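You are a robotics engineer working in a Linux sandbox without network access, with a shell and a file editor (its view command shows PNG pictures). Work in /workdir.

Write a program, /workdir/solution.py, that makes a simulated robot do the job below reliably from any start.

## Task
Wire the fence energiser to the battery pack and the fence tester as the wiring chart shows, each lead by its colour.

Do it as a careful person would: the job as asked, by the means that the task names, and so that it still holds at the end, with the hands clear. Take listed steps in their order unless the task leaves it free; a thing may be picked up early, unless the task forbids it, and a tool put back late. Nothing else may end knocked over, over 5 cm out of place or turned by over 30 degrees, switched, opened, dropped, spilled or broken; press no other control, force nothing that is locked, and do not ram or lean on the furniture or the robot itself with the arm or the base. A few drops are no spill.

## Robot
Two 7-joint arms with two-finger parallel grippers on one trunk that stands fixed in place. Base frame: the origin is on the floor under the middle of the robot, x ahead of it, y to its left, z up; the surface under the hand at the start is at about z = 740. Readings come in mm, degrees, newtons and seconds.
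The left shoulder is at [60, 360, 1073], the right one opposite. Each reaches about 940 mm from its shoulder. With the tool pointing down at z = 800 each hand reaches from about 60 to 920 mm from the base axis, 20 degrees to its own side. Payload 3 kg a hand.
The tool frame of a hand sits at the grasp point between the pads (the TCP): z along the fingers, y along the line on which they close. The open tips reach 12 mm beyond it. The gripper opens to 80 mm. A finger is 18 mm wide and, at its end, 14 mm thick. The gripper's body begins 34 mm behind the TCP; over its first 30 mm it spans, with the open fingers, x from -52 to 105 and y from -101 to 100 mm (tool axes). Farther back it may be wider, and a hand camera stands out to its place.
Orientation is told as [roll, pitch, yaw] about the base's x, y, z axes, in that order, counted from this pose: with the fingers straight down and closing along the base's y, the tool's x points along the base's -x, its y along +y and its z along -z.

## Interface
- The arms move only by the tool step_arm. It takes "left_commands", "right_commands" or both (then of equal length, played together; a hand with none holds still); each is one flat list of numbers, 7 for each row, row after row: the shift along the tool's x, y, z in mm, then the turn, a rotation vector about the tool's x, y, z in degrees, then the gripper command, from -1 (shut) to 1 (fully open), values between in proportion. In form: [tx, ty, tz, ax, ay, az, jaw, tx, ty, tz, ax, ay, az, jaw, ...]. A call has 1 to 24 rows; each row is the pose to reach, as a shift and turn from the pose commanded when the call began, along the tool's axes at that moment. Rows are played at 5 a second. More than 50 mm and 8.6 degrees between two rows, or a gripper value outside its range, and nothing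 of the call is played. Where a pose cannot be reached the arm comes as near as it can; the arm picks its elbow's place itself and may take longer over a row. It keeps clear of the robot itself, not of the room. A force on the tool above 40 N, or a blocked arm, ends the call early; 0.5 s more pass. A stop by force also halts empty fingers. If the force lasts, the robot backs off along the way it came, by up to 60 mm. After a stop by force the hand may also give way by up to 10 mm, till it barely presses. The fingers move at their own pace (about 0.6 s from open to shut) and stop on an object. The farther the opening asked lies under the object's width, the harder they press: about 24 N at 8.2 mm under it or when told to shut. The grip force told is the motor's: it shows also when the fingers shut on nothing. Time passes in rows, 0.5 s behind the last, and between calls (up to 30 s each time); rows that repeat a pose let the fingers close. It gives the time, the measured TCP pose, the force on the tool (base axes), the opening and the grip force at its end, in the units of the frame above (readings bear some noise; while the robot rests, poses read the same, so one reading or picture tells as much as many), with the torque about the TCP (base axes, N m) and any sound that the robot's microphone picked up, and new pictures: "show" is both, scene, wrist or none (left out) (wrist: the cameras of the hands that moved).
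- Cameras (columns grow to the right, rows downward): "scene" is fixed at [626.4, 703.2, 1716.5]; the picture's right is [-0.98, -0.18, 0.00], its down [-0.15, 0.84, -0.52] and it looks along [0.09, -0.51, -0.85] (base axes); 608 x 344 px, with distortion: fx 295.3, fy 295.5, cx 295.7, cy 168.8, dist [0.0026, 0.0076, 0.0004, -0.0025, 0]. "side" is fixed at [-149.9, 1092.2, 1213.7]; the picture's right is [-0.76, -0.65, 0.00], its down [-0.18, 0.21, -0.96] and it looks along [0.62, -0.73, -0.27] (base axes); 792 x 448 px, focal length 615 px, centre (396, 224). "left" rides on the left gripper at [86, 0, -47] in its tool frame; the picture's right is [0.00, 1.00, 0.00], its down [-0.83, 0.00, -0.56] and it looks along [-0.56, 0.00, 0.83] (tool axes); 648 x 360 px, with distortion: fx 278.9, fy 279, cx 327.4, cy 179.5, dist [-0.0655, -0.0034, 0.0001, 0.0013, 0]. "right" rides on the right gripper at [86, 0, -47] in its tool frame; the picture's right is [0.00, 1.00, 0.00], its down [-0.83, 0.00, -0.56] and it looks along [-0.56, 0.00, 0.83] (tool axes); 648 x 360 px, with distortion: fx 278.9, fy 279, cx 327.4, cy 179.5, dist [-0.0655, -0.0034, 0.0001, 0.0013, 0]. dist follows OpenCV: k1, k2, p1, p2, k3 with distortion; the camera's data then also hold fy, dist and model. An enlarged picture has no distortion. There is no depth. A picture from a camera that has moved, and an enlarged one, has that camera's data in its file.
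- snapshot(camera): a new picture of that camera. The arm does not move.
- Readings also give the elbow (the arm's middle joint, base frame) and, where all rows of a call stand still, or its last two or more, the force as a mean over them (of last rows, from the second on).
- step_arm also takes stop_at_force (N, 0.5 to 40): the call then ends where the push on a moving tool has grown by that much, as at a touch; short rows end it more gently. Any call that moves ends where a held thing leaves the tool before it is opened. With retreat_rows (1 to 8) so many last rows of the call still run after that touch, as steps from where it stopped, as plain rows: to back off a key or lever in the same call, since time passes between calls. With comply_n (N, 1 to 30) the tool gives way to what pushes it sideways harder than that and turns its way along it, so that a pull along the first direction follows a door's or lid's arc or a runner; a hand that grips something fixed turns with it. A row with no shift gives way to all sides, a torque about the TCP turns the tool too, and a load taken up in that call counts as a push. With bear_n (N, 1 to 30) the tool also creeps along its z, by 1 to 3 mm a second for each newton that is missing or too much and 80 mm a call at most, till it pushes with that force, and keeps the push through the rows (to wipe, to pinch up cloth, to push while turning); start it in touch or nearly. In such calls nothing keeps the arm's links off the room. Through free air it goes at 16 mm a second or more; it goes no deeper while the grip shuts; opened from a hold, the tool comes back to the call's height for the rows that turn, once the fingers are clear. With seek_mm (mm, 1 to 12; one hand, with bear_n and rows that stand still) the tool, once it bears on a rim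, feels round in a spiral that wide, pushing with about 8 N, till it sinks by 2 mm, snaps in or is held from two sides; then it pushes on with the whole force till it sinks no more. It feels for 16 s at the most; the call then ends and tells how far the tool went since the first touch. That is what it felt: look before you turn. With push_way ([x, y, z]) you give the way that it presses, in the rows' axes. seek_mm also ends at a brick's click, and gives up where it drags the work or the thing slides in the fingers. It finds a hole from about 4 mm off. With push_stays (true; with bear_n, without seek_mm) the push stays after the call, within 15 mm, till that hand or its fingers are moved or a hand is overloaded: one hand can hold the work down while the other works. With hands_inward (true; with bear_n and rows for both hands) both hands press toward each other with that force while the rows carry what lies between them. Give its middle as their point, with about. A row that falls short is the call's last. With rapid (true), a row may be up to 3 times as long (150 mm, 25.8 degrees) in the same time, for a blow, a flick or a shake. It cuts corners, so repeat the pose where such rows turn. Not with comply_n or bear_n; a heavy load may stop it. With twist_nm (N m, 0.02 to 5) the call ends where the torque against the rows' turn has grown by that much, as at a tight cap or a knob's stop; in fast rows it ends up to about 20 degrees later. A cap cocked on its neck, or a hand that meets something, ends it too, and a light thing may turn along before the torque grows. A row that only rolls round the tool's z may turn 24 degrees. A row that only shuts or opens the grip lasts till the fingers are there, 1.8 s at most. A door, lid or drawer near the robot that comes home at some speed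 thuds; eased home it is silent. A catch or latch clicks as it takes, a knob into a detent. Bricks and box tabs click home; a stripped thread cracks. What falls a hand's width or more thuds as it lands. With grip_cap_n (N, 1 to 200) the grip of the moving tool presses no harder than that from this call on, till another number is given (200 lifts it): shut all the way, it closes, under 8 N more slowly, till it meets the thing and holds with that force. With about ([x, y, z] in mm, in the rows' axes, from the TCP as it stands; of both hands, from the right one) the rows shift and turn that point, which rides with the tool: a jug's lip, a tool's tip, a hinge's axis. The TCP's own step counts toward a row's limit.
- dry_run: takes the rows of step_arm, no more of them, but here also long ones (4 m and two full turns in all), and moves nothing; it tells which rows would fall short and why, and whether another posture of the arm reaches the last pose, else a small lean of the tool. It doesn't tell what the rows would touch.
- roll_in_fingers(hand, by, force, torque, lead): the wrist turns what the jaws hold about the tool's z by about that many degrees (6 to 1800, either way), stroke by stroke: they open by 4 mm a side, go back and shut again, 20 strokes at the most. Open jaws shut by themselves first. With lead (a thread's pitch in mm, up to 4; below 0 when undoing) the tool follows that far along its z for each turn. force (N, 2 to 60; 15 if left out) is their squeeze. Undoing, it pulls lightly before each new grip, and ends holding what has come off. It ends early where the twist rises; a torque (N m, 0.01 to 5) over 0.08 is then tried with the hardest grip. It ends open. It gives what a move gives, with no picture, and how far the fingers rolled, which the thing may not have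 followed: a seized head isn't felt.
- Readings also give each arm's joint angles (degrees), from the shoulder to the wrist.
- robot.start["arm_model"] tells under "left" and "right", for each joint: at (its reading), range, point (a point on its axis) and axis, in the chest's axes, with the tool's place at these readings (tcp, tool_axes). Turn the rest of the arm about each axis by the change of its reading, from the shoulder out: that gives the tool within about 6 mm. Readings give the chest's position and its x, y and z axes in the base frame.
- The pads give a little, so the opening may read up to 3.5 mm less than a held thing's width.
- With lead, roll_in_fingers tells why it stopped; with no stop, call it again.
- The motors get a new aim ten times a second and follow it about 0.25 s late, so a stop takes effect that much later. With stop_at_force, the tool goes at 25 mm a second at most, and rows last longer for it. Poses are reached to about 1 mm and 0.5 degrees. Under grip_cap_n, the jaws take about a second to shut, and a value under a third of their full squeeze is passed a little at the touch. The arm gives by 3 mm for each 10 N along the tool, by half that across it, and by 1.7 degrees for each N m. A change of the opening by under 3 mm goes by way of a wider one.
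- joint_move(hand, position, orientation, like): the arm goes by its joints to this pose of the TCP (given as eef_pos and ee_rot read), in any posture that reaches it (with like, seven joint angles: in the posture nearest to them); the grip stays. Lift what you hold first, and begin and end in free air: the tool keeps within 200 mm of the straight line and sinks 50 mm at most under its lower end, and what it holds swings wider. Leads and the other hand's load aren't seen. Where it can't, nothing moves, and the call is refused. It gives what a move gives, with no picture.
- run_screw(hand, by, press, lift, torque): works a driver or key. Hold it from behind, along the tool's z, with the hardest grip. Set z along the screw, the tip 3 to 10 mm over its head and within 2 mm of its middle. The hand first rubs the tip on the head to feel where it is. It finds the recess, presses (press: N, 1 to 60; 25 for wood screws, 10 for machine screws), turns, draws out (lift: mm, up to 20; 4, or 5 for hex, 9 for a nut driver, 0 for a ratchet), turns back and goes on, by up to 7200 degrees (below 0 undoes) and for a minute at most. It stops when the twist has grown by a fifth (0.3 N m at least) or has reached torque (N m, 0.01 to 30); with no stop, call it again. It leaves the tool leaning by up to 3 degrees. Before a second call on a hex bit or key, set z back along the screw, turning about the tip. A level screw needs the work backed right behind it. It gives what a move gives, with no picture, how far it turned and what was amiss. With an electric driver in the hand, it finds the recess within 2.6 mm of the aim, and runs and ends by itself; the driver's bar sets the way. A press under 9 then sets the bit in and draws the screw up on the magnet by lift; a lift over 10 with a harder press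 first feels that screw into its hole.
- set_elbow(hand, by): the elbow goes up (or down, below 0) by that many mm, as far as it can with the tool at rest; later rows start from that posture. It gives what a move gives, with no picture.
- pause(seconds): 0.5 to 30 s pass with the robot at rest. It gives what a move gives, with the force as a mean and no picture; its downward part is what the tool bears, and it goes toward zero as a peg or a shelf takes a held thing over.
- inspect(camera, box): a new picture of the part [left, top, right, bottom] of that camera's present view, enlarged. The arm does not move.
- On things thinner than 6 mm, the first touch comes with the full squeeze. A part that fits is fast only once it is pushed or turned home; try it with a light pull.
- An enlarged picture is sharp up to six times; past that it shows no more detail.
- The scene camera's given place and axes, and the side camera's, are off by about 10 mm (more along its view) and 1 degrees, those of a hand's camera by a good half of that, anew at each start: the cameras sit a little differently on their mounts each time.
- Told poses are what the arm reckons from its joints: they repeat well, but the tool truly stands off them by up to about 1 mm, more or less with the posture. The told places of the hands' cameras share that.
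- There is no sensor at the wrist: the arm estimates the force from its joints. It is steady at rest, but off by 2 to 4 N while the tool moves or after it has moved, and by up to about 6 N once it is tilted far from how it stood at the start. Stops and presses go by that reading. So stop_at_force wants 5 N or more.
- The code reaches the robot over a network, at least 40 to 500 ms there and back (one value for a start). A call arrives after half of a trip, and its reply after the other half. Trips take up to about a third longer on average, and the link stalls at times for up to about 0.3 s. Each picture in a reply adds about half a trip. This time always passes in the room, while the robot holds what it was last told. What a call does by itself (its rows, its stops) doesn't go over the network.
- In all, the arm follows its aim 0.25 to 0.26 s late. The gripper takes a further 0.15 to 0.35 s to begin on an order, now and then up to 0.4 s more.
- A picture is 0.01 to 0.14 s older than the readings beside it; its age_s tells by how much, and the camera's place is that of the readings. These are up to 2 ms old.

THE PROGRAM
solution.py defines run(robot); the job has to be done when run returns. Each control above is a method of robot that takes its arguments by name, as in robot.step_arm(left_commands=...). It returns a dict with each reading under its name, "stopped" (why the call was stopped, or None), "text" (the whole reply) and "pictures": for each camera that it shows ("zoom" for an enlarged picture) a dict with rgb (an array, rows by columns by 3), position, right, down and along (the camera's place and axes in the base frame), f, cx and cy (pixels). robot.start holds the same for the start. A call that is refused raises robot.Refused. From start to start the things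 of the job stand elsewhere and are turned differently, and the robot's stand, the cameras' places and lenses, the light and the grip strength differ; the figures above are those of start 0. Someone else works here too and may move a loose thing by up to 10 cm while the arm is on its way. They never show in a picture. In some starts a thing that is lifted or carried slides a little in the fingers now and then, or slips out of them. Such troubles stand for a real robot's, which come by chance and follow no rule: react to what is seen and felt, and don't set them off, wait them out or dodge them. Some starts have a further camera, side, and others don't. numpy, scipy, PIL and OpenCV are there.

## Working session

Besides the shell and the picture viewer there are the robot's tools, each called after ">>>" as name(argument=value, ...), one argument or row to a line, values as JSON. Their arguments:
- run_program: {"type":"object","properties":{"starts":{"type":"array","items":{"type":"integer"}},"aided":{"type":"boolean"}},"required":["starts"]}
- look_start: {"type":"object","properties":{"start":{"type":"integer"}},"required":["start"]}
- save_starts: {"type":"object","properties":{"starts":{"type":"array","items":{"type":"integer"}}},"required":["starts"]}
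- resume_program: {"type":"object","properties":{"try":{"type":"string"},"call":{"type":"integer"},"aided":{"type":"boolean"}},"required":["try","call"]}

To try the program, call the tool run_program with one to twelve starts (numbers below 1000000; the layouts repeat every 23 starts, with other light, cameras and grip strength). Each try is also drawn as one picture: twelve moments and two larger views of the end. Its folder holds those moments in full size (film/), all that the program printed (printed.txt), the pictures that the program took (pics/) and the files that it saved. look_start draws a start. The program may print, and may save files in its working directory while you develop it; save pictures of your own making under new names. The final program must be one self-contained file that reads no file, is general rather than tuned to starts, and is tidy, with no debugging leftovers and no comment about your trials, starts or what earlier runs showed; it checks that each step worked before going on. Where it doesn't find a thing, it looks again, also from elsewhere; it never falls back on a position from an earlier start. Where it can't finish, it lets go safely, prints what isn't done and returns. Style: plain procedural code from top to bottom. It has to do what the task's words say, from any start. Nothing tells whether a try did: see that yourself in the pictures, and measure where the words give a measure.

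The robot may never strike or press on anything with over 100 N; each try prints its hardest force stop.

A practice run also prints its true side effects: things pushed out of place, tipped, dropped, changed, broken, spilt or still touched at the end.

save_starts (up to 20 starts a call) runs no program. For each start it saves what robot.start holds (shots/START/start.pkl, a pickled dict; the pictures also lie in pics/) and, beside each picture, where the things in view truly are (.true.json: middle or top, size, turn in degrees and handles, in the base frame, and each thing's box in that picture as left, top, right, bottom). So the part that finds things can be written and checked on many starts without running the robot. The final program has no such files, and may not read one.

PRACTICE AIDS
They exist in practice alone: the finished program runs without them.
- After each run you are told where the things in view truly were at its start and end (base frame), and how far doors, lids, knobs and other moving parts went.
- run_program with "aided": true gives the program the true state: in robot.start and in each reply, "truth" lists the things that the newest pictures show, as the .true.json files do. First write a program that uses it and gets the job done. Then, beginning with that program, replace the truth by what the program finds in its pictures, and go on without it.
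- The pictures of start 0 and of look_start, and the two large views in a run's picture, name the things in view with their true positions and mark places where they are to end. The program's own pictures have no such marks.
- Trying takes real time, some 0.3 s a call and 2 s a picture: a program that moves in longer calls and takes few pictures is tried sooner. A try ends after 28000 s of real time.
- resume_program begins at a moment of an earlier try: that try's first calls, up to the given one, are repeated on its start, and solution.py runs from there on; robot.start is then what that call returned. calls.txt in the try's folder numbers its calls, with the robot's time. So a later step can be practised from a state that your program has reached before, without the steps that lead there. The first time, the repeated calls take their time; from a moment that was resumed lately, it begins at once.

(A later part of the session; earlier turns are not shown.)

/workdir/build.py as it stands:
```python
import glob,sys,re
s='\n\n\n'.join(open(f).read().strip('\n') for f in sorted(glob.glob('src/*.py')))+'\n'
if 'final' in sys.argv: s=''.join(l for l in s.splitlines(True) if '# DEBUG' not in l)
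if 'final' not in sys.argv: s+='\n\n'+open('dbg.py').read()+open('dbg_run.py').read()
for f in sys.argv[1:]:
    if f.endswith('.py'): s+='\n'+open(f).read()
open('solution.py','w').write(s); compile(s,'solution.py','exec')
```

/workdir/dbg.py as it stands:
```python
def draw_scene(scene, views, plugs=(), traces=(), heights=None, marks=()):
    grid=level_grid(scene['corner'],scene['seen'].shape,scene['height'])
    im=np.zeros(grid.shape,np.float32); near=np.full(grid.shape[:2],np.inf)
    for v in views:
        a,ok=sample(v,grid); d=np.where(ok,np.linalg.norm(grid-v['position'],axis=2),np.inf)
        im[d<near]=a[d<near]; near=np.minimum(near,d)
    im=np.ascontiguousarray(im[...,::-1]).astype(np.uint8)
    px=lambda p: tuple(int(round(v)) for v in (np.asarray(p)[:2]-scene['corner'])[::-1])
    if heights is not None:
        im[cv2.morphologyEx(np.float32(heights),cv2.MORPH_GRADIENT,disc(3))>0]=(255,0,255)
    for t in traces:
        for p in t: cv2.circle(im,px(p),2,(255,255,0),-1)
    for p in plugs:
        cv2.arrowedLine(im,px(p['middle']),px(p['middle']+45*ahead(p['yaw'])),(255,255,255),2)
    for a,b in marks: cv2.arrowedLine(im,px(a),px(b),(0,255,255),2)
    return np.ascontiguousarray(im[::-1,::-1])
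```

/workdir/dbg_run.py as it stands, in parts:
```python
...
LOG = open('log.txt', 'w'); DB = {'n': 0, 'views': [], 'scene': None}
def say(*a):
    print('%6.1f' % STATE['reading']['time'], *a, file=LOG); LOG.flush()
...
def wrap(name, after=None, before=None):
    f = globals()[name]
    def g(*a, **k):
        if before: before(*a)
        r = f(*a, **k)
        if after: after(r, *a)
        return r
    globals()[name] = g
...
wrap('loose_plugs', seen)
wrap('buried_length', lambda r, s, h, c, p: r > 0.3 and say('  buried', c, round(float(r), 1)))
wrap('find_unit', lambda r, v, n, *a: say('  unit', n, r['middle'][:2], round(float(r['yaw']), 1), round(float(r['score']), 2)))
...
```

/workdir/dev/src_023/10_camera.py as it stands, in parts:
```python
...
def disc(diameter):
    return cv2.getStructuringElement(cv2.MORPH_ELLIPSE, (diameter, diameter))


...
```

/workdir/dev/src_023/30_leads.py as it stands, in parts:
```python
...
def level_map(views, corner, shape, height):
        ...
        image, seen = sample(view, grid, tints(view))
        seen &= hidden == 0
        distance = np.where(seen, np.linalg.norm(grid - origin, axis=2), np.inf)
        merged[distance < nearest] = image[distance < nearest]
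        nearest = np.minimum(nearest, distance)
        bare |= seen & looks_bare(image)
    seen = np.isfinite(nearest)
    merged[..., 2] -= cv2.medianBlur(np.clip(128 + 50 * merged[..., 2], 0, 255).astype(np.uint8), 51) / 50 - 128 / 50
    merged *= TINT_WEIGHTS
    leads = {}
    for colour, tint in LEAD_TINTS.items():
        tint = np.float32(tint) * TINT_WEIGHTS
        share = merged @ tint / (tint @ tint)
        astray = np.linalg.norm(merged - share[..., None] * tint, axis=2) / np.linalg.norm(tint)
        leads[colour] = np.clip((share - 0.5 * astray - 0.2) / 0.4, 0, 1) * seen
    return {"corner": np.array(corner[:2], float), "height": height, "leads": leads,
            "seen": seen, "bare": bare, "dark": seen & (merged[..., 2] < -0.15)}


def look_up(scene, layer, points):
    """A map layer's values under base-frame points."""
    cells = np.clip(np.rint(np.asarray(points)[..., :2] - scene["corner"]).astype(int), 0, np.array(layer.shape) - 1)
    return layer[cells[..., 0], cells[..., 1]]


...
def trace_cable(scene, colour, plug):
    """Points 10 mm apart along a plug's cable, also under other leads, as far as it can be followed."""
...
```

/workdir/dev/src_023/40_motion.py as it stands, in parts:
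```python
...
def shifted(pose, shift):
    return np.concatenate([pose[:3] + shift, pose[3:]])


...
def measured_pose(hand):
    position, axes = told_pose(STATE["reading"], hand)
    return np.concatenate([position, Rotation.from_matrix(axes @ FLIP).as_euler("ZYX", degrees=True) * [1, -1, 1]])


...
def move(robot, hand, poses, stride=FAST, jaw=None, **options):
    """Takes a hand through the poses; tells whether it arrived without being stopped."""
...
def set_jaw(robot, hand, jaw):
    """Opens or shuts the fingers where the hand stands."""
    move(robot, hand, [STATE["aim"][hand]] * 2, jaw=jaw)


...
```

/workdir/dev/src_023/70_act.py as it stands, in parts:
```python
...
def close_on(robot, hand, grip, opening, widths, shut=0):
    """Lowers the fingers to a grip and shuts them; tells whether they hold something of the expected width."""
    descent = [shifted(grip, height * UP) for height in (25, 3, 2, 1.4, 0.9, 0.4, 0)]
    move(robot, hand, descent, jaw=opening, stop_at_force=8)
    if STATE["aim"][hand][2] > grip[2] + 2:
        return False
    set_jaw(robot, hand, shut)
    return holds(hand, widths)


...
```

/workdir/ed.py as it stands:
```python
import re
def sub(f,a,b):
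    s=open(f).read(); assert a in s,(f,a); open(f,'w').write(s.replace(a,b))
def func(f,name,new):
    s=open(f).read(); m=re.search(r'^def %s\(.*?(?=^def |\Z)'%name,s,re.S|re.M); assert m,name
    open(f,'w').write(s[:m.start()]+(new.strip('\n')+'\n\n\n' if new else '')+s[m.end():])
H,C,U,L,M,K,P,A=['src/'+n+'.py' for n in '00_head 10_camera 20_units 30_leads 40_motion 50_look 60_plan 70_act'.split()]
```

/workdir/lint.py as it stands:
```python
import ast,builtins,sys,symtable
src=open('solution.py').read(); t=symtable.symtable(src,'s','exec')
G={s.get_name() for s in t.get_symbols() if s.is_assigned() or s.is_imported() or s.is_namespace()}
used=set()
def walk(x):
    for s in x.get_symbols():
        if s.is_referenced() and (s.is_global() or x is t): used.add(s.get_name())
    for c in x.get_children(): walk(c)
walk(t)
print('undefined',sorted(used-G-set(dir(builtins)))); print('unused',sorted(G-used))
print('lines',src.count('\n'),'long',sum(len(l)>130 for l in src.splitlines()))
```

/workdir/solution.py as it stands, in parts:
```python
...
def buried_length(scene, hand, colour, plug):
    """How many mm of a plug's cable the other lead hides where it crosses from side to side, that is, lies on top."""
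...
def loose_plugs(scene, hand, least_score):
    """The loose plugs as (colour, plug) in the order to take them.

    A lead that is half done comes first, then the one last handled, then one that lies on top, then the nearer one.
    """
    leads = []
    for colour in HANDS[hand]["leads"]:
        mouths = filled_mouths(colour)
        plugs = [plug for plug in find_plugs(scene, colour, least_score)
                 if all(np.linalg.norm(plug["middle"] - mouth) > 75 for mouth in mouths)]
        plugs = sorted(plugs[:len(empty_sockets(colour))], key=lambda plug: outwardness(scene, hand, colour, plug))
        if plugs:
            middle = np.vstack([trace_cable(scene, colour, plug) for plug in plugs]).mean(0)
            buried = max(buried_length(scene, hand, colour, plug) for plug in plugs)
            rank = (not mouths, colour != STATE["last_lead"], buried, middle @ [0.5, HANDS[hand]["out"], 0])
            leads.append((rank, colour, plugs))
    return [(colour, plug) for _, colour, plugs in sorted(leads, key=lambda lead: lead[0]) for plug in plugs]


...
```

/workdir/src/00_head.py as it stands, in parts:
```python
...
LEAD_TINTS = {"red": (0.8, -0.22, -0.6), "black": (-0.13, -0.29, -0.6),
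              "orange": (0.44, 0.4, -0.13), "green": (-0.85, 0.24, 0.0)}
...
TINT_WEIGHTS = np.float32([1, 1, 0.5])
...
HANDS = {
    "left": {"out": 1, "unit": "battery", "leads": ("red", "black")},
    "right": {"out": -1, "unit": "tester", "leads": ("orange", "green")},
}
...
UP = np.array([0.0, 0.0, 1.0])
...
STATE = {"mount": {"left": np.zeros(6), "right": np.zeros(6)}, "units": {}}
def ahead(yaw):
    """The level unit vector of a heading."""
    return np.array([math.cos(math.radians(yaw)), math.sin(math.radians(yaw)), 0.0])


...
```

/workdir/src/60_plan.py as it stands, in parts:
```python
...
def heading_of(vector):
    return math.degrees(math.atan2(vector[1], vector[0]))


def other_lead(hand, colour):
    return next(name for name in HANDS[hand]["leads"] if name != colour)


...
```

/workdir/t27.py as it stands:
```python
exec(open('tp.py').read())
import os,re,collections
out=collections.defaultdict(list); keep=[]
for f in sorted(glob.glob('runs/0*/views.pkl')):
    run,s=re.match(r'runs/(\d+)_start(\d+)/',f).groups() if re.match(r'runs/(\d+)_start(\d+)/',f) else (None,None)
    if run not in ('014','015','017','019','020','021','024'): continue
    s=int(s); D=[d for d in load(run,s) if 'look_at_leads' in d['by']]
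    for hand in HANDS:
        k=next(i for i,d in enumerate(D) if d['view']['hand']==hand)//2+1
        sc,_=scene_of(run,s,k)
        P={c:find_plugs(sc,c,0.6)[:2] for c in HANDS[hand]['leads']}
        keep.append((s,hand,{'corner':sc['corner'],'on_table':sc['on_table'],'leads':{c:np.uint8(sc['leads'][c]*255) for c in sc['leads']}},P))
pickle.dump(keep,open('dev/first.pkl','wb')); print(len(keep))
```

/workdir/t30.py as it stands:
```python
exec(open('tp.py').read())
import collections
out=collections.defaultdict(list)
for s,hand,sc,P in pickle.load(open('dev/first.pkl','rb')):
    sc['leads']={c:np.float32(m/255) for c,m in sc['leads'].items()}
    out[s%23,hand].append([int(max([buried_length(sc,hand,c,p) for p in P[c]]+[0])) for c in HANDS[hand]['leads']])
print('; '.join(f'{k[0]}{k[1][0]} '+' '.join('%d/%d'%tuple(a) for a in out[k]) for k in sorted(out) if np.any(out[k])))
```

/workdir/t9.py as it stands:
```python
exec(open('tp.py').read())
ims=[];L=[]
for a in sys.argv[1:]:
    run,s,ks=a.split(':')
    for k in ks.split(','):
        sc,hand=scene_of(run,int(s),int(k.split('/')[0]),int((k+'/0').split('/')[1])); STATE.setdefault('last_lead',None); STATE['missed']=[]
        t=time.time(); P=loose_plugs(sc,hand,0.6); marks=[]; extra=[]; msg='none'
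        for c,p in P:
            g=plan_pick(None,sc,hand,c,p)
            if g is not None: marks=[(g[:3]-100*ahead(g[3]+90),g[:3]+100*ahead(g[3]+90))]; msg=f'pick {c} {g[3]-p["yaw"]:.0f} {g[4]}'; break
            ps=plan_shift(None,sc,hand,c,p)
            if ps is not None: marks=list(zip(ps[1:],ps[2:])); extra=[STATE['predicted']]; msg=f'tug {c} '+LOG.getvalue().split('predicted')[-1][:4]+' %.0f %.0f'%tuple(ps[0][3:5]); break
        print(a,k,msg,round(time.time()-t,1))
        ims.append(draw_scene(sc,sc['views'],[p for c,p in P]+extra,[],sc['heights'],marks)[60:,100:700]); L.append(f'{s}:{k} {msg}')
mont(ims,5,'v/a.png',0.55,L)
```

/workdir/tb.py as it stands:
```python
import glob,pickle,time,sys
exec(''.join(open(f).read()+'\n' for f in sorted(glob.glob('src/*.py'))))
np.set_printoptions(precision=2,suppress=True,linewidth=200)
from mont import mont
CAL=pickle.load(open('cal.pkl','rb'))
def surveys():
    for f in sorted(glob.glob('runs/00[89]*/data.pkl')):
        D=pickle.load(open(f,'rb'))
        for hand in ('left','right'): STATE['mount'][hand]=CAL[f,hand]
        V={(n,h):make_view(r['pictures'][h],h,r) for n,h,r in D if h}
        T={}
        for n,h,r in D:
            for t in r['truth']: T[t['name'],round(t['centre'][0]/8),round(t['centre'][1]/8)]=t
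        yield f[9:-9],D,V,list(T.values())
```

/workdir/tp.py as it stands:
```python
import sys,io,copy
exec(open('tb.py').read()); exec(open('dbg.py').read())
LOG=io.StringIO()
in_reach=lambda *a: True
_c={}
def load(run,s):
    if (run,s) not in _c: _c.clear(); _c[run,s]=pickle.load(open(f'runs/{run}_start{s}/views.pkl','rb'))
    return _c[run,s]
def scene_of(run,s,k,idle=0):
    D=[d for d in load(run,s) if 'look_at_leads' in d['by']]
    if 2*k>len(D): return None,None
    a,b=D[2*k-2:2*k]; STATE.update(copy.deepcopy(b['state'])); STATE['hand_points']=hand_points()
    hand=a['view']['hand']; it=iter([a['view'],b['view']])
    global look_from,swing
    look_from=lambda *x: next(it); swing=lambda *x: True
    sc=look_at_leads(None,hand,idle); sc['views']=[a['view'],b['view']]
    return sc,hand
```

View /workdir/v/a.png

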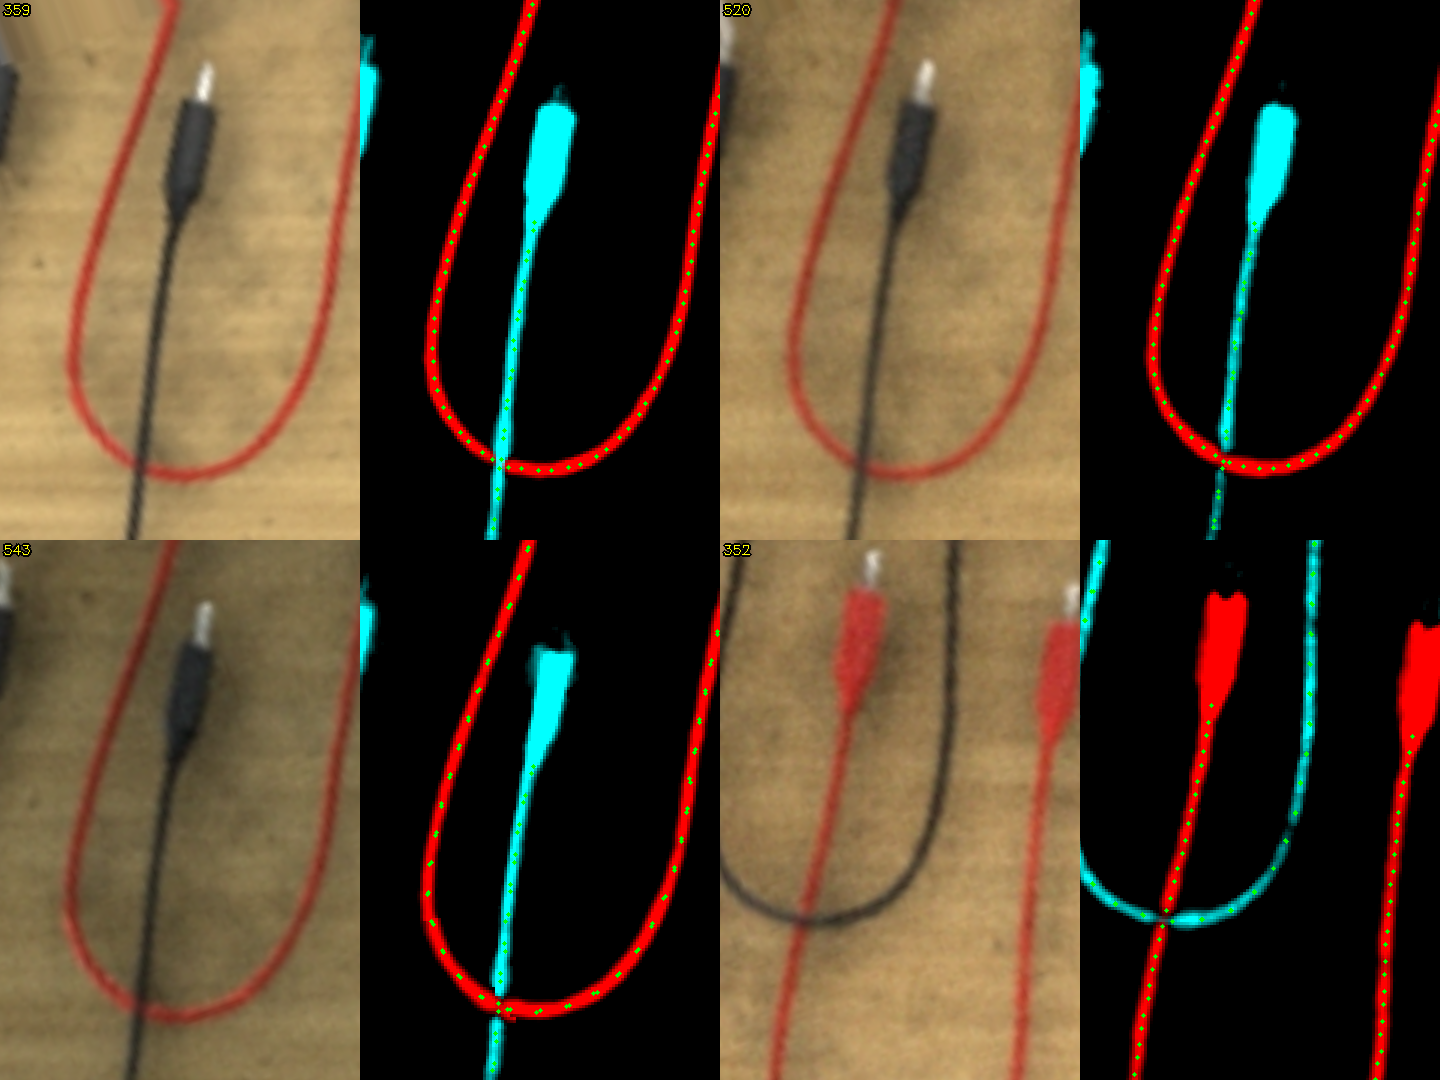

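```bash
cd /workdir && cat > e15.py <<'EOF'
from ed import *
sub(L,"""    merged *= TINT_WEIGHTS
""","""    red_light = merged[..., 0] + merged[..., 2]
    merged *= TINT_WEIGHTS
""")
sub(L,'''"seen": seen, "bare": bare, "dark": seen & (merged[..., 2] < -0.15)}''','''"seen": seen, "bare": bare, "dark": seen & (merged[..., 2] < -0.15), "red_light": red_light}''')
sub(A,'''    if STATE["aim"][hand][2] > grip[2] + 2:
        return False
    set_jaw(robot, hand, shut)
''','''    held_up = measured_pose(hand)[2] - grip[2]
    if held_up > 2:
        return False
    if held_up > 0.55:  # the fingertips bear on the table and would scrape it
        move(robot, hand, [shifted(grip, (held_up + 0.3) * UP)])
    set_jaw(robot, hand, shut)
''')
EOF
python e15.py; sed -i "s/'on_table':sc\['on_table'\],/'on_table':sc['on_table'],'red_light':np.float16(sc['red_light']),/" t27.py; python t27.py; cat > t32.py <<'EOF'
exec(open('tp.py').read())
import collections
def deficit(scene, hand, colour, plug):
    other = scene["leads"][other_lead(hand, colour)]
    cable = np.vstack([plug["middle"] + 12 * ahead(plug["yaw"]), trace_cable(scene, colour, plug)])
    points = np.linspace(cable[:-1], cable[1:], 10, endpoint=False, axis=1).reshape(-1, 3)
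    crossed = look_up(scene, (cv2.dilate(other, disc(D)) > T) & scene["on_table"], points)
    for side in (-90, 90):
        beside = points + [OFF * ahead(heading_of(link) + side) for link in np.gradient(points, axis=0)]
        crossed &= maximum_filter1d(look_up(scene, other, beside), 31) > T
    red = np.sign(LEAD_TINTS[colour][0])*look_up(scene, np.float32(scene['red_light']), points)
    return np.max((np.median(red)-red)*crossed)
F=pickle.load(open('dev/first.pkl','rb'))
for s,hand,sc,P in F: sc['leads']={c:np.float32(m/255) for c,m in sc['leads'].items()}
for D,OFF,T in ((11,6,0.4),):
    out=collections.defaultdict(list)
    for s,hand,sc,P in F:
        out[s%23,hand].append([100*max([deficit(sc,hand,c,p) for p in P[c]]+[0]) for c in HANDS[hand]['leads']])
    print('\n'.join(f'{k[0]}{k[1][0]} '+' '.join('%d/%d'%tuple(a) for a in out[k]) for k in sorted(out) if np.any(out[k])))
EOF
python t32.py
```

```text
142
0r 62/42 70/22 60/29 60/30 71/27 67/26 63/36
2r 69/24 69/18 73/28
4l 94/18 72/11 82/15 78/17 89/20
4r 54/27 66/18 70/19 60/22 69/20
5r 81/19 76/19
6l 97/15 82/15 85/12
7l 56/22 44/26 51/28 47/33 45/35 41/29 54/29
8r 0/52 0/53 0/44
9l 3/83 10/73
10l 0/0 3/78
12l 70/22 76/29 78/11 61/10 65/17
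13r 59/25 66/25 63/17
14l 57/21 61/16 74/11 85/10 48/24 48/40
16r 76/15 75/25
17r 73/30 75/30 67/31 81/37 67/30 69/39
```

```bash
cd /workdir && cat > e16.py <<'EOF'
from ed import *
func(P,'buried_length','''
def burial(scene, hand, colour, plug):
    """How far a plug's cable takes on the other lead's colour where they cross; the lower cable does so more.

    Of each hand's two leads, one is bright in red light and the other dark.
    """
    other = scene["leads"][other_lead(hand, colour)]
    cable = np.vstack([plug["middle"] + 12 * ahead(plug["yaw"]), trace_cable(scene, colour, plug)])
    points = np.linspace(cable[:-1], cable[1:], 10, endpoint=False, axis=1).reshape(-1, 3)
    crossed = look_up(scene, (cv2.dilate(other, disc(9)) > 0.4) & scene["on_table"], points)
    for side in (-90, 90):
        beside = points + [6 * ahead(heading_of(link) + side) for link in np.gradient(points, axis=0)]
        crossed &= maximum_filter1d(look_up(scene, other, beside), 31) > 0.4
    own_colour = np.sign(LEAD_TINTS[colour][0]) * look_up(scene, scene["red_light"], points)
    return np.max((np.median(own_colour) - own_colour) * crossed)
''')
sub(P,"max(buried_length(","max(burial(")
sub('dbg_run.py',"wrap('buried_length', lambda r, s, h, c, p: r > 0.3 and say('  buried', c, round(float(r), 1)))","wrap('burial', lambda r, s, h, c, p: r > 0.01 and say('  buried', c, round(float(r), 2)))")
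EOF
python e16.py; sed -i "s/int(max(\[buried_length/int(100*max([burial/" t30.py; python t30.py; python build.py final && python lint.py && python t9.py 024:520:1 024:543:1 021:352:1 024:536:1 020:322:6 019:309:1; grep -c "DEBUG\|LOG" solution.py; python maps.py 024 513:1-9 536:1-6
```

```text
0r 62/39 70/22 60/29 60/30 71/27 67/26 63/36; 2r 69/24 69/18 73/28; 4l 94/18 72/11 82/15 78/17 89/20; 4r 54/26 66/18 70/19 60/22 69/20; 5r 81/19 76/19; 6l 97/15 82/15 85/12; 7l 56/22 44/26 51/28 47/33 45/35 41/29 54/29; 8r 0/52 0/53 0/44; 9l 3/83 10/73; 10l 0/0 3/78; 12l 70/22 76/29 78/11 61/10 65/17; 13r 59/25 66/25 63/17; 14l 57/21 61/16 74/11 85/10 48/24 48/40; 16r 76/15 75/25; 17r 73/30 75/30 67/31 81/37 67/30 69/28
undefined []
unused ['run']
lines 1195 long 0
024:520:1 1 tug black  55  75 0 1.6
024:543:1 1 tug black  53  76 0 1.7
021:352:1 1 tug black  88  23 0 1.6
024:536:1 1 tug black  87  21 0 1.7
020:322:6 6 tug green  78  -49 0 2.1
019:309:1 1 tug red  103 -2 43 1.9
0
```

View /workdir/v/a.png

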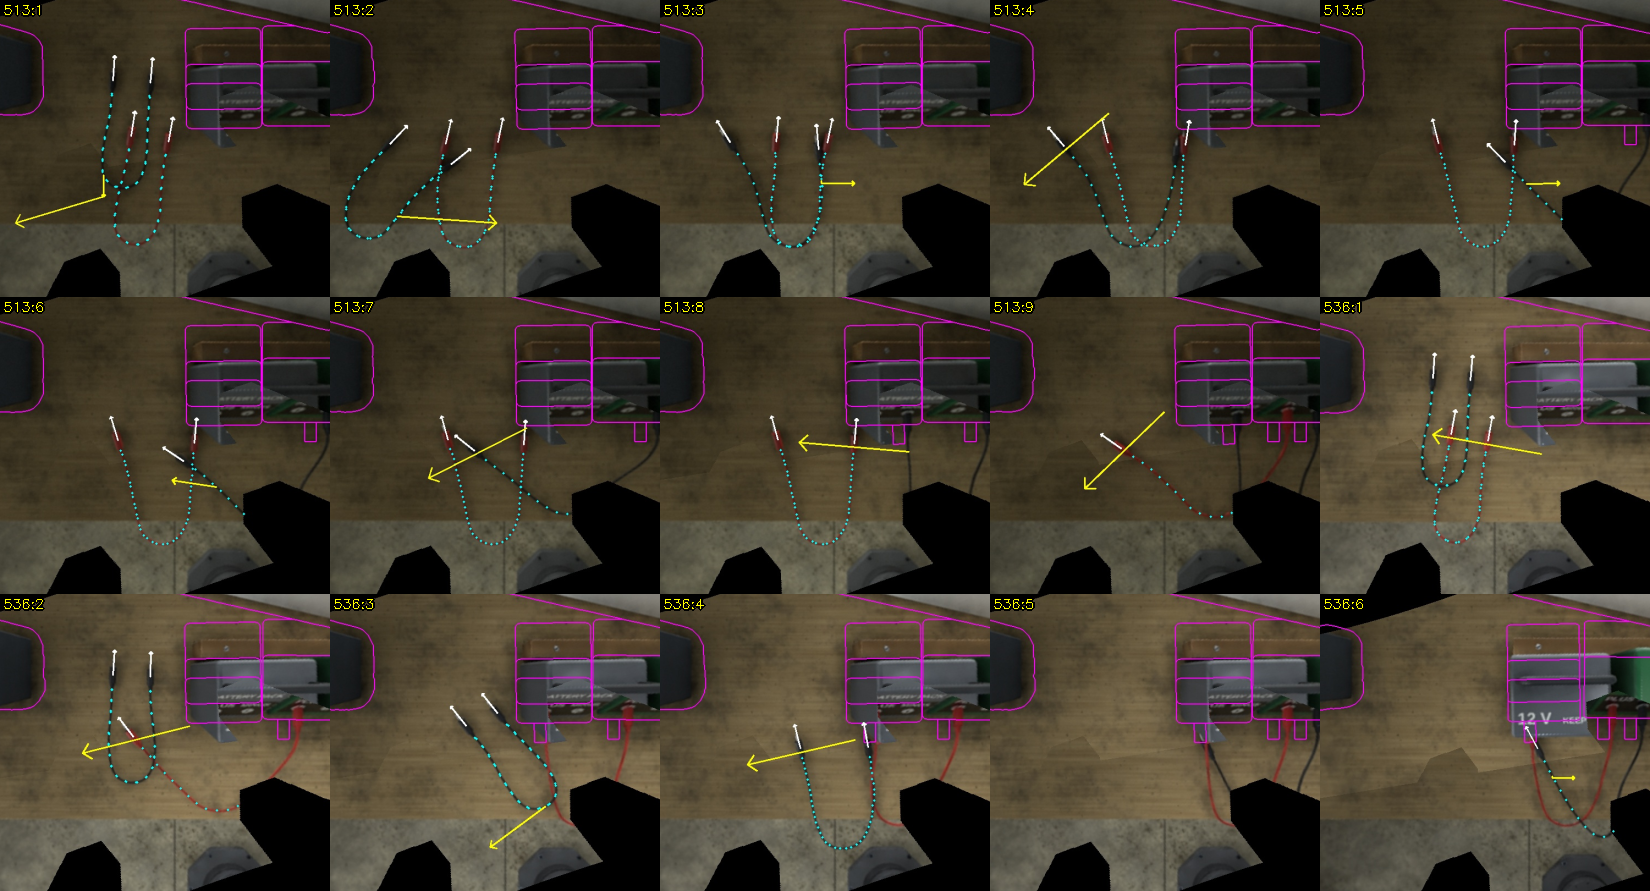

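>>> run_program(
  starts=[566,589,612,559,582,552,575,564,568,554],
)

```text
start 566: the program ran to its end; ended at 749 s after 305 calls; force stops 1, the hardest at 40 N; side effects: none; picture: runs/025_start566/film.png
truly, at the start (base frame, mm): red lead middle [755.0, 564.0, 743.0]; red plug middle [878.0, 566.0, 746.0], turned -105.0 degrees; red plug middle [861.0, 500.0, 746.0], turned -105.0 degrees; black lead middle [677.0, 627.0, 744.0]; black plug middle [801.0, 637.0, 746.0], turned -101.0 degrees; black plug middle [787.0, 571.0, 746.0], turned -102.0 degrees; green lead middle [570.0, -98.0, 741.0]; green plug middle [690.0, -67.0, 746.0], turned -91.0 degrees; green plug middle [688.0, -134.0, 746.0], turned -91.0 degrees; orange lead middle [751.0, -149.0, 743.0]; orange plug middle [874.0, -110.0, 746.0], turned -114.0 degrees; orange plug middle [847.0, -172.0, 746.0], turned -114.0 degrees; battery pack middle [761.0, 383.0, 811.0], turned -88.0 degrees; cheese mould middle [745.0, -584.0, 768.0], turned -90.0 degrees; goat cheese middle [755.0, -490.0, 771.0], turned -90.0 degrees
truly, at the end (base frame, mm): red lead middle [598.0, 328.0, 757.0]; red plug middle [698.0, 407.0, 780.0], turned -88.0 degrees; red plug middle [724.0, 275.0, 780.0], turned -89.0 degrees; black lead middle [599.0, 276.0, 756.0]; black plug middle [699.0, 355.0, 780.0], turned -89.0 degrees; black plug middle [724.0, 226.0, 780.0], turned -89.0 degrees; green lead middle [618.0, 82.0, 758.0]; green plug middle [725.0, 174.0, 780.0], turned -89.0 degrees; green plug middle [733.0, -6.0, 780.0], turned -90.0 degrees; orange lead middle [620.0, 56.0, 760.0]; orange plug middle [726.0, 125.0, 780.0], turned -90.0 degrees; orange plug middle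 [733.0, 46.0, 780.0], turned -90.0 degrees; battery pack middle [761.0, 383.0, 811.0], turned -88.0 degrees; label middle [788.0, 795.0, 815.0], turned -90.0 degrees; fence tester middle [796.0, 20.0, 795.0], turned -90.0 degrees; follower middle [755.0, -400.0, 760.0], turned -90.0 degrees

start 589: the program ran to its end; ended at 847 s after 370 calls; force stops 0; side effects: none; picture: runs/025_start589/film.png
truly, at the start (base frame, mm): red lead middle [755.0, 563.0, 743.0]; red plug middle [878.0, 566.0, 746.0], turned -105.0 degrees; red plug middle [861.0, 500.0, 746.0], turned -105.0 degrees; black lead middle [677.0, 627.0, 744.0]; black plug middle [801.0, 637.0, 746.0], turned -101.0 degrees; black plug middle [787.0, 571.0, 746.0], turned -102.0 degrees; green lead middle [570.0, -98.0, 741.0]; green plug middle [690.0, -67.0, 746.0], turned -91.0 degrees; green plug middle [688.0, -135.0, 746.0], turned -91.0 degrees; orange lead middle [751.0, -149.0, 743.0]; orange plug middle [874.0, -110.0, 746.0], turned -114.0 degrees; orange plug middle [847.0, -172.0, 746.0], turned -114.0 degrees; fence tester middle [795.0, 20.0, 795.0], turned -90.0 degrees; fence energiser middle [785.0, 200.0, 800.0], turned -91.0 degrees
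truly, at the end (base frame, mm): red lead middle [600.0, 327.0, 756.0]; red plug middle [698.0, 407.0, 780.0], turned -89.0 degrees; red plug middle [728.0, 275.0, 780.0], turned -89.0 degrees; black lead middle [578.0, 229.0, 685.0]; black plug middle [730.0, 226.0, 780.0], turned -88.0 degrees; black plug middle [552.0, 222.0, 493.0], turned 159.0 degrees; green lead middle [621.0, 84.0, 759.0]; green plug middle [731.0, 174.0, 780.0], turned -88.0 degrees; green plug middle [733.0, -6.0, 780.0], turned -90.0 degrees; orange lead middle [621.0, 60.0, 760.0]; orange plug middle [732.0, 125.0, 780.0], turned -89.0 degrees; orange plug middle [733.0, 46.0, 780.0], turned -90.0 degrees; battery pack middle [761.0, 382.0, 811.0], turned -88.0 degrees; label middle [788.0, 795.0, 815.0], turned -90.0 degrees; fence tester middle [796.0, 20.0, 795.0], turned -90.0 degrees; follower middle [755.0, -400.0, 760.0], turned -90.0 degrees
Not done: the black lead is not home in the battery's MINUS socket.

start 612: the program ran to its end; ended at 685 s after 288 calls; force stops 0; side effects: none; picture: runs/025_start612/film.png
truly, at the start (base frame, mm): red lead middle [755.0, 564.0, 743.0]; red plug middle [878.0, 566.0, 746.0], turned -105.0 degrees; red plug middle [861.0, 500.0, 746.0], turned -105.0 degrees; black lead middle [677.0, 627.0, 744.0]; black plug middle [801.0, 637.0, 746.0], turned -101.0 degrees; black plug middle [787.0, 571.0, 746.0], turned -102.0 degrees; green lead middle [570.0, -98.0, 741.0]; green plug middle [690.0, -67.0, 746.0], turned -91.0 degrees; green plug middle [688.0, -134.0, 746.0], turned -91.0 degrees; orange lead middle [751.0, -149.0, 743.0]; orange plug middle [874.0, -110.0, 746.0], turned -114.0 degrees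; orange plug middle [847.0, -172.0, 746.0], turned -114.0 degrees
truly, at the end (base frame, mm): red lead middle [598.0, 328.0, 757.0]; red plug middle [698.0, 406.0, 780.0], turned -88.0 degrees; red plug middle [724.0, 276.0, 780.0], turned -90.0 degrees; black lead middle [599.0, 276.0, 756.0]; black plug middle [699.0, 355.0, 780.0], turned -88.0 degrees; black plug middle [724.0, 227.0, 780.0], turned -90.0 degrees; green lead middle [618.0, 84.0, 759.0]; green plug middle [724.0, 175.0, 780.0], turned -90.0 degrees; green plug middle [733.0, -6.0, 780.0], turned -90.0 degrees; orange lead middle [619.0, 58.0, 760.0]; orange plug middle [724.0, 126.0, 780.0], turned -90.0 degrees; orange plug middle [733.0, 46.0, 780.0], turned -90.0 degrees; battery pack middle [761.0, 383.0, 811.0], turned -88.0 degrees; label middle [788.0, 795.0, 815.0], turned -90.0 degrees; fence tester middle [796.0, 20.0, 795.0], turned -90.0 degrees; follower middle [755.0, -400.0, 760.0], turned -90.0 degrees

start 559: the program ran to its end; ended at 827 s after 312 calls; force stops 0; side effects: none; picture: runs/025_start559/film.png
truly, at the start (base frame, mm): red lead middle [596.0, 438.0, 743.0]; red plug middle [719.0, 452.0, 746.0], turned -99.0 degrees; red plug middle [708.0, 385.0, 746.0], turned -99.0 degrees; black lead middle [700.0, 462.0, 744.0]; black plug middle [821.0, 484.0, 746.0], turned -94.0 degrees; black plug middle [816.0, 416.0, 746.0], turned -94.0 degrees; green lead middle [657.0, -191.0, 743.0]; green plug middle [779.0, -175.0, 746.0], turned -99.0 degrees; green plug middle [769.0, -243.0, 746.0], turned -99.0 degrees; orange lead middle [811.0, -350.0, 743.0]; orange plug middle [916.0, -284.0, 746.0], turned -74.0 degrees; orange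 plug middle [934.0, -349.0, 746.0], turned -74.0 degrees; fence tester middle [776.0, -86.0, 795.0], turned -94.0 degrees; battery pack middle [790.0, 284.0, 811.0], turned -89.0 degrees
truly, at the end (base frame, mm): red lead middle [615.0, 235.0, 760.0]; red plug middle [727.0, 307.0, 780.0], turned -88.0 degrees; red plug middle [733.0, 175.0, 780.0], turned -90.0 degrees; black lead middle [618.0, 180.0, 758.0]; black plug middle [729.0, 256.0, 780.0], turned -88.0 degrees; black plug middle [733.0, 126.0, 780.0], turned -90.0 degrees; green lead middle [617.0, -7.0, 759.0]; green plug middle [733.0, 74.0, 780.0], turned -90.0 degrees; green plug middle [722.0, -106.0, 780.0], turned -96.0 degrees; orange lead middle [614.0, -9.0, 760.0]; orange plug middle [733.0, 25.0, 780.0], turned -90.0 degrees; orange plug middle [727.0, -55.0, 780.0], turned -94.0 degrees; fence tester middle [787.0, -86.0, 795.0], turned -96.0 degrees; label middle [788.0, 695.0, 815.0], turned -90.0 degrees; battery pack middle [791.0, 284.0, 811.0], turned -88.0 degrees; follower middle [755.0, -500.0, 760.0], turned -90.0 degrees

start 582: the program ran to its end; ended at 869 s after 320 calls; force stops 0; side effects: none; picture: runs/025_start582/film.png
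truly, at the start (base frame, mm): red lead middle [596.0, 438.0, 743.0]; red plug middle [719.0, 452.0, 746.0], turned -99.0 degrees; red plug middle [708.0, 385.0, 746.0], turned -99.0 degrees; black lead middle [700.0, 462.0, 744.0]; black plug middle [821.0, 484.0, 746.0], turned -94.0 degrees; black plug middle [816.0, 416.0, 746.0], turned -94.0 degrees; green lead middle [657.0, -191.0, 743.0]; green plug middle [779.0, -175.0, 746.0], turned -99.0 degrees; green plug middle [769.0, -243.0, 746.0], turned -99.0 degrees; orange lead middle [811.0, -350.0, 743.0]; orange plug middle [916.0, -284.0, 746.0], turned -74.0 degrees; orange plug middle [934.0, -349.0, 746.0], turned -74.0 degrees; fence tester middle [776.0, -86.0, 795.0], turned -94.0 degrees; follower middle [755.0, -500.0, 760.0], turned -90.0 degrees; battery pack middle [790.0, 284.0, 811.0], turned -89.0 degrees; follower middle [835.0, -500.0, 760.0], turned -90.0 degrees
truly, at the end (base frame, mm): red lead middle [615.0, 236.0, 760.0]; red plug middle [727.0, 309.0, 780.0], turned -88.0 degrees; red plug middle [733.0, 175.0, 780.0], turned -90.0 degrees; black lead middle [617.0, 191.0, 771.0]; black plug middle [733.0, 126.0, 780.0], turned -90.0 degrees; black plug middle [728.0, 257.0, 780.0], turned 91.0 degrees; green lead middle [618.0, -8.0, 759.0]; green plug middle [733.0, 73.0, 780.0], turned -90.0 degrees; green plug middle [724.0, -106.0, 780.0], turned -96.0 degrees; orange lead middle [615.0, -14.0, 760.0]; orange plug middle [733.0, 24.0, 780.0], turned -90.0 degrees; orange plug middle [730.0, -55.0, 780.0], turned -95.0 degrees; label middle [788.0, 695.0, 815.0], turned -90.0 degrees; fence tester middle [790.0, -87.0, 795.0], turned -96.0 degrees; battery pack middle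 [790.0, 284.0, 811.0], turned -89.0 degrees; follower middle [755.0, -500.0, 760.0], turned -90.0 degrees

start 552: the program ran to its end; ended at 642 s after 272 calls; force stops 0; side effects: none; picture: runs/025_start552/film.png
truly, at the start (base frame, mm): red lead middle [761.0, 380.0, 743.0]; red plug middle [866.0, 437.0, 746.0], turned -70.0 degrees; red plug middle [889.0, 373.0, 746.0], turned -70.0 degrees; black lead middle [601.0, 591.0, 743.0]; black plug middle [716.0, 546.0, 746.0], turned -127.0 degrees; black plug middle [675.0, 492.0, 746.0], turned -127.0 degrees; green lead middle [752.0, -232.0, 744.0]; green plug middle [865.0, -185.0, 746.0], turned -81.0 degrees; green plug middle [876.0, -252.0, 746.0], turned -81.0 degrees; orange lead middle [657.0, -276.0, 743.0]; orange plug middle [762.0, -210.0, 746.0], turned -74.0 degrees; orange plug middle [781.0, -275.0, 746.0], turned -74.0 degrees; battery pack middle [795.0, 280.0, 811.0], turned -90.0 degrees; fence energiser middle [795.0, 100.0, 800.0], turned -90.0 degrees; fence tester middle [795.0, -80.0, 795.0], turned -90.0 degrees
truly, at the end (base frame, mm): red lead middle [618.0, 247.0, 759.0]; red plug middle [732.0, 306.0, 780.0], turned -90.0 degrees; red plug middle [733.0, 175.0, 780.0], turned -90.0 degrees; black lead middle [617.0, 189.0, 760.0]; black plug middle [732.0, 254.0, 780.0], turned -90.0 degrees; black plug middle [733.0, 126.0, 780.0], turned -90.0 degrees; green lead middle [623.0, -11.0, 759.0]; green plug middle [733.0, 74.0, 780.0], turned -90.0 degrees; green plug middle [733.0, -106.0, 780.0], turned -90.0 degrees; orange lead middle [616.0, -11.0, 759.0]; orange plug middle [733.0, 25.0, 780.0], turned -90.0 degrees; orange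 plug middle [733.0, -54.0, 779.0], turned -89.0 degrees; label middle [788.0, 695.0, 815.0], turned -90.0 degrees; battery pack middle [795.0, 280.0, 811.0], turned -90.0 degrees; fence tester middle [796.0, -80.0, 795.0], turned -90.0 degrees; follower middle [755.0, -500.0, 760.0], turned -90.0 degrees

start 575: the program ran to its end; ended at 658 s after 276 calls; force stops 0; side effects: none; picture: runs/025_start575/film.png
truly, at the start (base frame, mm): red lead middle [761.0, 380.0, 743.0]; red plug middle [866.0, 436.0, 746.0], turned -70.0 degrees; red plug middle [889.0, 372.0, 746.0], turned -70.0 degrees; black lead middle [601.0, 591.0, 743.0]; black plug middle [716.0, 546.0, 746.0], turned -127.0 degrees; black plug middle [675.0, 491.0, 746.0], turned -127.0 degrees; green lead middle [752.0, -232.0, 744.0]; green plug middle [865.0, -185.0, 746.0], turned -81.0 degrees; green plug middle [876.0, -252.0, 746.0], turned -81.0 degrees; orange lead middle [657.0, -276.0, 743.0]; orange plug middle [762.0, -210.0, 746.0], turned -74.0 degrees; orange plug middle [781.0, -275.0, 746.0], turned -74.0 degrees; fence tester middle [795.0, -80.0, 795.0], turned -90.0 degrees
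truly, at the end (base frame, mm): red lead middle [618.0, 247.0, 759.0]; red plug middle [732.0, 306.0, 780.0], turned -90.0 degrees; red plug middle [733.0, 175.0, 780.0], turned -90.0 degrees; black lead middle [617.0, 190.0, 760.0]; black plug middle [732.0, 254.0, 780.0], turned -91.0 degrees; black plug middle [733.0, 126.0, 780.0], turned -90.0 degrees; green lead middle [622.0, -11.0, 758.0]; green plug middle [733.0, 74.0, 780.0], turned -90.0 degrees; green plug middle [733.0, -106.0, 780.0], turned -90.0 degrees; orange lead middle [617.0, -10.0, 760.0]; orange plug middle [733.0, 25.0, 780.0], turned -90.0 degrees; orange plug middle [733.0, -54.0, 780.0], turned -90.0 degrees; label middle [788.0, 695.0, 815.0], turned -90.0 degrees; battery pack middle [795.0, 280.0, 811.0], turned -90.0 degrees; fence tester middle [796.0, -80.0, 795.0], turned -90.0 degrees; follower middle [755.0, -500.0, 760.0], turned -90.0 degrees

start 564: the program ran to its end; ended at 813 s after 301 calls; force stops 0; side effects: none; picture: runs/025_start564/film.png
truly, at the start (base frame, mm): red lead middle [636.0, 406.0, 743.0]; red plug middle [756.0, 435.0, 746.0], turned -93.0 degrees; red plug middle [754.0, 367.0, 746.0], turned -91.0 degrees; black lead middle [711.0, 415.0, 744.0]; black plug middle [812.0, 472.0, 746.0], turned -79.0 degrees; black plug middle [844.0, 402.0, 746.0], turned -81.0 degrees; green lead middle [596.0, -222.0, 743.0]; green plug middle [680.0, -132.0, 746.0], turned -59.0 degrees; green plug middle [715.0, -190.0, 746.0], turned -59.0 degrees; orange lead middle [773.0, -226.0, 743.0]; orange plug middle [900.0, -206.0, 746.0], turned -108.0 degrees; orange plug middle [879.0, -271.0, 746.0], turned -108.0 degrees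; battery pack middle [795.0, 280.0, 811.0], turned -90.0 degrees; fence tester middle [777.0, -85.0, 795.0], turned -95.0 degrees; fence energiser middle [795.0, 100.0, 800.0], turned -90.0 degrees
truly, at the end (base frame, mm): red lead middle [618.0, 236.0, 760.0]; red plug middle [732.0, 305.0, 780.0], turned -89.0 degrees; red plug middle [733.0, 175.0, 780.0], turned -90.0 degrees; black lead middle [618.0, 183.0, 759.0]; black plug middle [733.0, 253.0, 780.0], turned -90.0 degrees; black plug middle [733.0, 126.0, 780.0], turned -90.0 degrees; green lead middle [617.0, -9.0, 759.0]; green plug middle [733.0, 74.0, 780.0], turned -90.0 degrees; green plug middle [724.0, -104.0, 780.0], turned -97.0 degrees; orange lead middle [615.0, -17.0, 760.0]; orange plug middle [733.0, 25.0, 780.0], turned -90.0 degrees; orange plug middle [730.0, -53.0, 780.0], turned -95.0 degrees; label middle [788.0, 695.0, 815.0], turned -90.0 degrees; fence tester middle [790.0, -85.0, 795.0], turned -96.0 degrees; battery pack middle [796.0, 280.0, 811.0], turned -90.0 degrees; follower middle [755.0, -500.0, 760.0], turned -90.0 degrees

start 568: the program ran to its end; ended at 837 s after 317 calls; force stops 0; side effects: none; picture: runs/025_start568/film.png
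truly, at the start (base frame, mm): red lead middle [783.0, 470.0, 743.0]; red plug middle [908.0, 458.0, 746.0], turned -116.0 degrees; red plug middle [878.0, 397.0, 746.0], turned -116.0 degrees; black lead middle [638.0, 525.0, 743.0]; black plug middle [740.0, 595.0, 746.0], turned -71.0 degrees; black plug middle [761.0, 531.0, 746.0], turned -71.0 degrees; green lead middle [788.0, -252.0, 743.0]; green plug middle [879.0, -178.0, 746.0], turned -63.0 degrees; green plug middle [910.0, -239.0, 746.0], turned -63.0 degrees; orange lead middle [694.0, -257.0, 743.0]; orange plug middle [817.0, -247.0, 746.0], turned -101.0 degrees; orange plug middle [804.0, -314.0, 746.0], turned -101.0 degrees; battery pack middle [795.0, 280.0, 811.0], turned -90.0 degrees; fence energiser middle [795.0, 100.0, 800.0], turned -90.0 degrees; fence tester middle [795.0, -80.0, 795.0], turned -90.0 degrees
truly, at the end (base frame, mm): red lead middle [618.0, 230.0, 760.0]; red plug middle [732.0, 305.0, 779.0], turned -90.0 degrees; red plug middle [733.0, 175.0, 780.0], turned -90.0 degrees; black lead middle [618.0, 188.0, 759.0]; black plug middle [732.0, 253.0, 780.0], turned -90.0 degrees; black plug middle [733.0, 126.0, 780.0], turned -90.0 degrees; green lead middle [624.0, -12.0, 758.0]; green plug middle [733.0, 74.0, 780.0], turned -90.0 degrees; green plug middle [733.0, -106.0, 780.0], turned -90.0 degrees; orange lead middle [617.0, -8.0, 759.0]; orange plug middle [733.0, 25.0, 780.0], turned -90.0 degrees; orange plug middle [733.0, -54.0, 780.0], turned -90.0 degrees; label middle [788.0, 695.0, 815.0], turned -90.0 degrees; battery pack middle [795.0, 280.0, 811.0], turned -90.0 degrees; fence tester middle [796.0, -80.0, 795.0], turned -90.0 degrees; follower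 middle [755.0, -500.0, 760.0], turned -90.0 degrees

start 554: the program ran to its end; ended at 655 s after 284 calls; force stops 0; side effects: none; picture: runs/025_start554/film.png
truly, at the start (base frame, mm): red lead middle [728.0, 383.0, 743.0]; red plug middle [832.0, 448.0, 746.0], turned -71.0 degrees; red plug middle [853.0, 383.0, 746.0], turned -71.0 degrees; black lead middle [763.0, 523.0, 743.0]; black plug middle [866.0, 591.0, 746.0], turned -73.0 degrees; black plug middle [886.0, 526.0, 746.0], turned -73.0 degrees; green lead middle [588.0, -226.0, 743.0]; green plug middle [708.0, -196.0, 746.0], turned -92.0 degrees; green plug middle [705.0, -264.0, 747.0], turned -92.0 degrees; orange lead middle [693.0, -284.0, 743.0]; orange plug middle [787.0, -205.0, 746.0], turned -66.0 degrees; orange plug middle [815.0, -267.0, 746.0], turned -66.0 degrees; fence tester middle [781.0, -86.0, 795.0], turned -88.0 degrees; fence energiser middle [795.0, 100.0, 800.0], turned -90.0 degrees
truly, at the end (base frame, mm): red lead middle [615.0, 237.0, 759.0]; red plug middle [726.0, 309.0, 780.0], turned -86.0 degrees; red plug middle [733.0, 175.0, 780.0], turned -90.0 degrees; black lead middle [616.0, 187.0, 760.0]; black plug middle [730.0, 257.0, 780.0], turned -87.0 degrees; black plug middle [733.0, 126.0, 780.0], turned -90.0 degrees; green lead middle [620.0, -17.0, 759.0]; green plug middle [733.0, 74.0, 780.0], turned -90.0 degrees; green plug middle [728.0, -113.0, 780.0], turned -90.0 degrees; orange lead middle [614.0, -11.0, 759.0]; orange plug middle [733.0, 25.0, 780.0], turned -90.0 degrees; orange plug middle [727.0, -61.0, 780.0], turned -88.0 degrees; battery pack middle [791.0, 287.0, 811.0], turned -86.0 degrees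; label middle [788.0, 695.0, 815.0], turned -90.0 degrees; fence tester middle [790.0, -86.0, 795.0], turned -89.0 degrees; follower middle [755.0, -500.0, 760.0], turned -90.0 degrees
```

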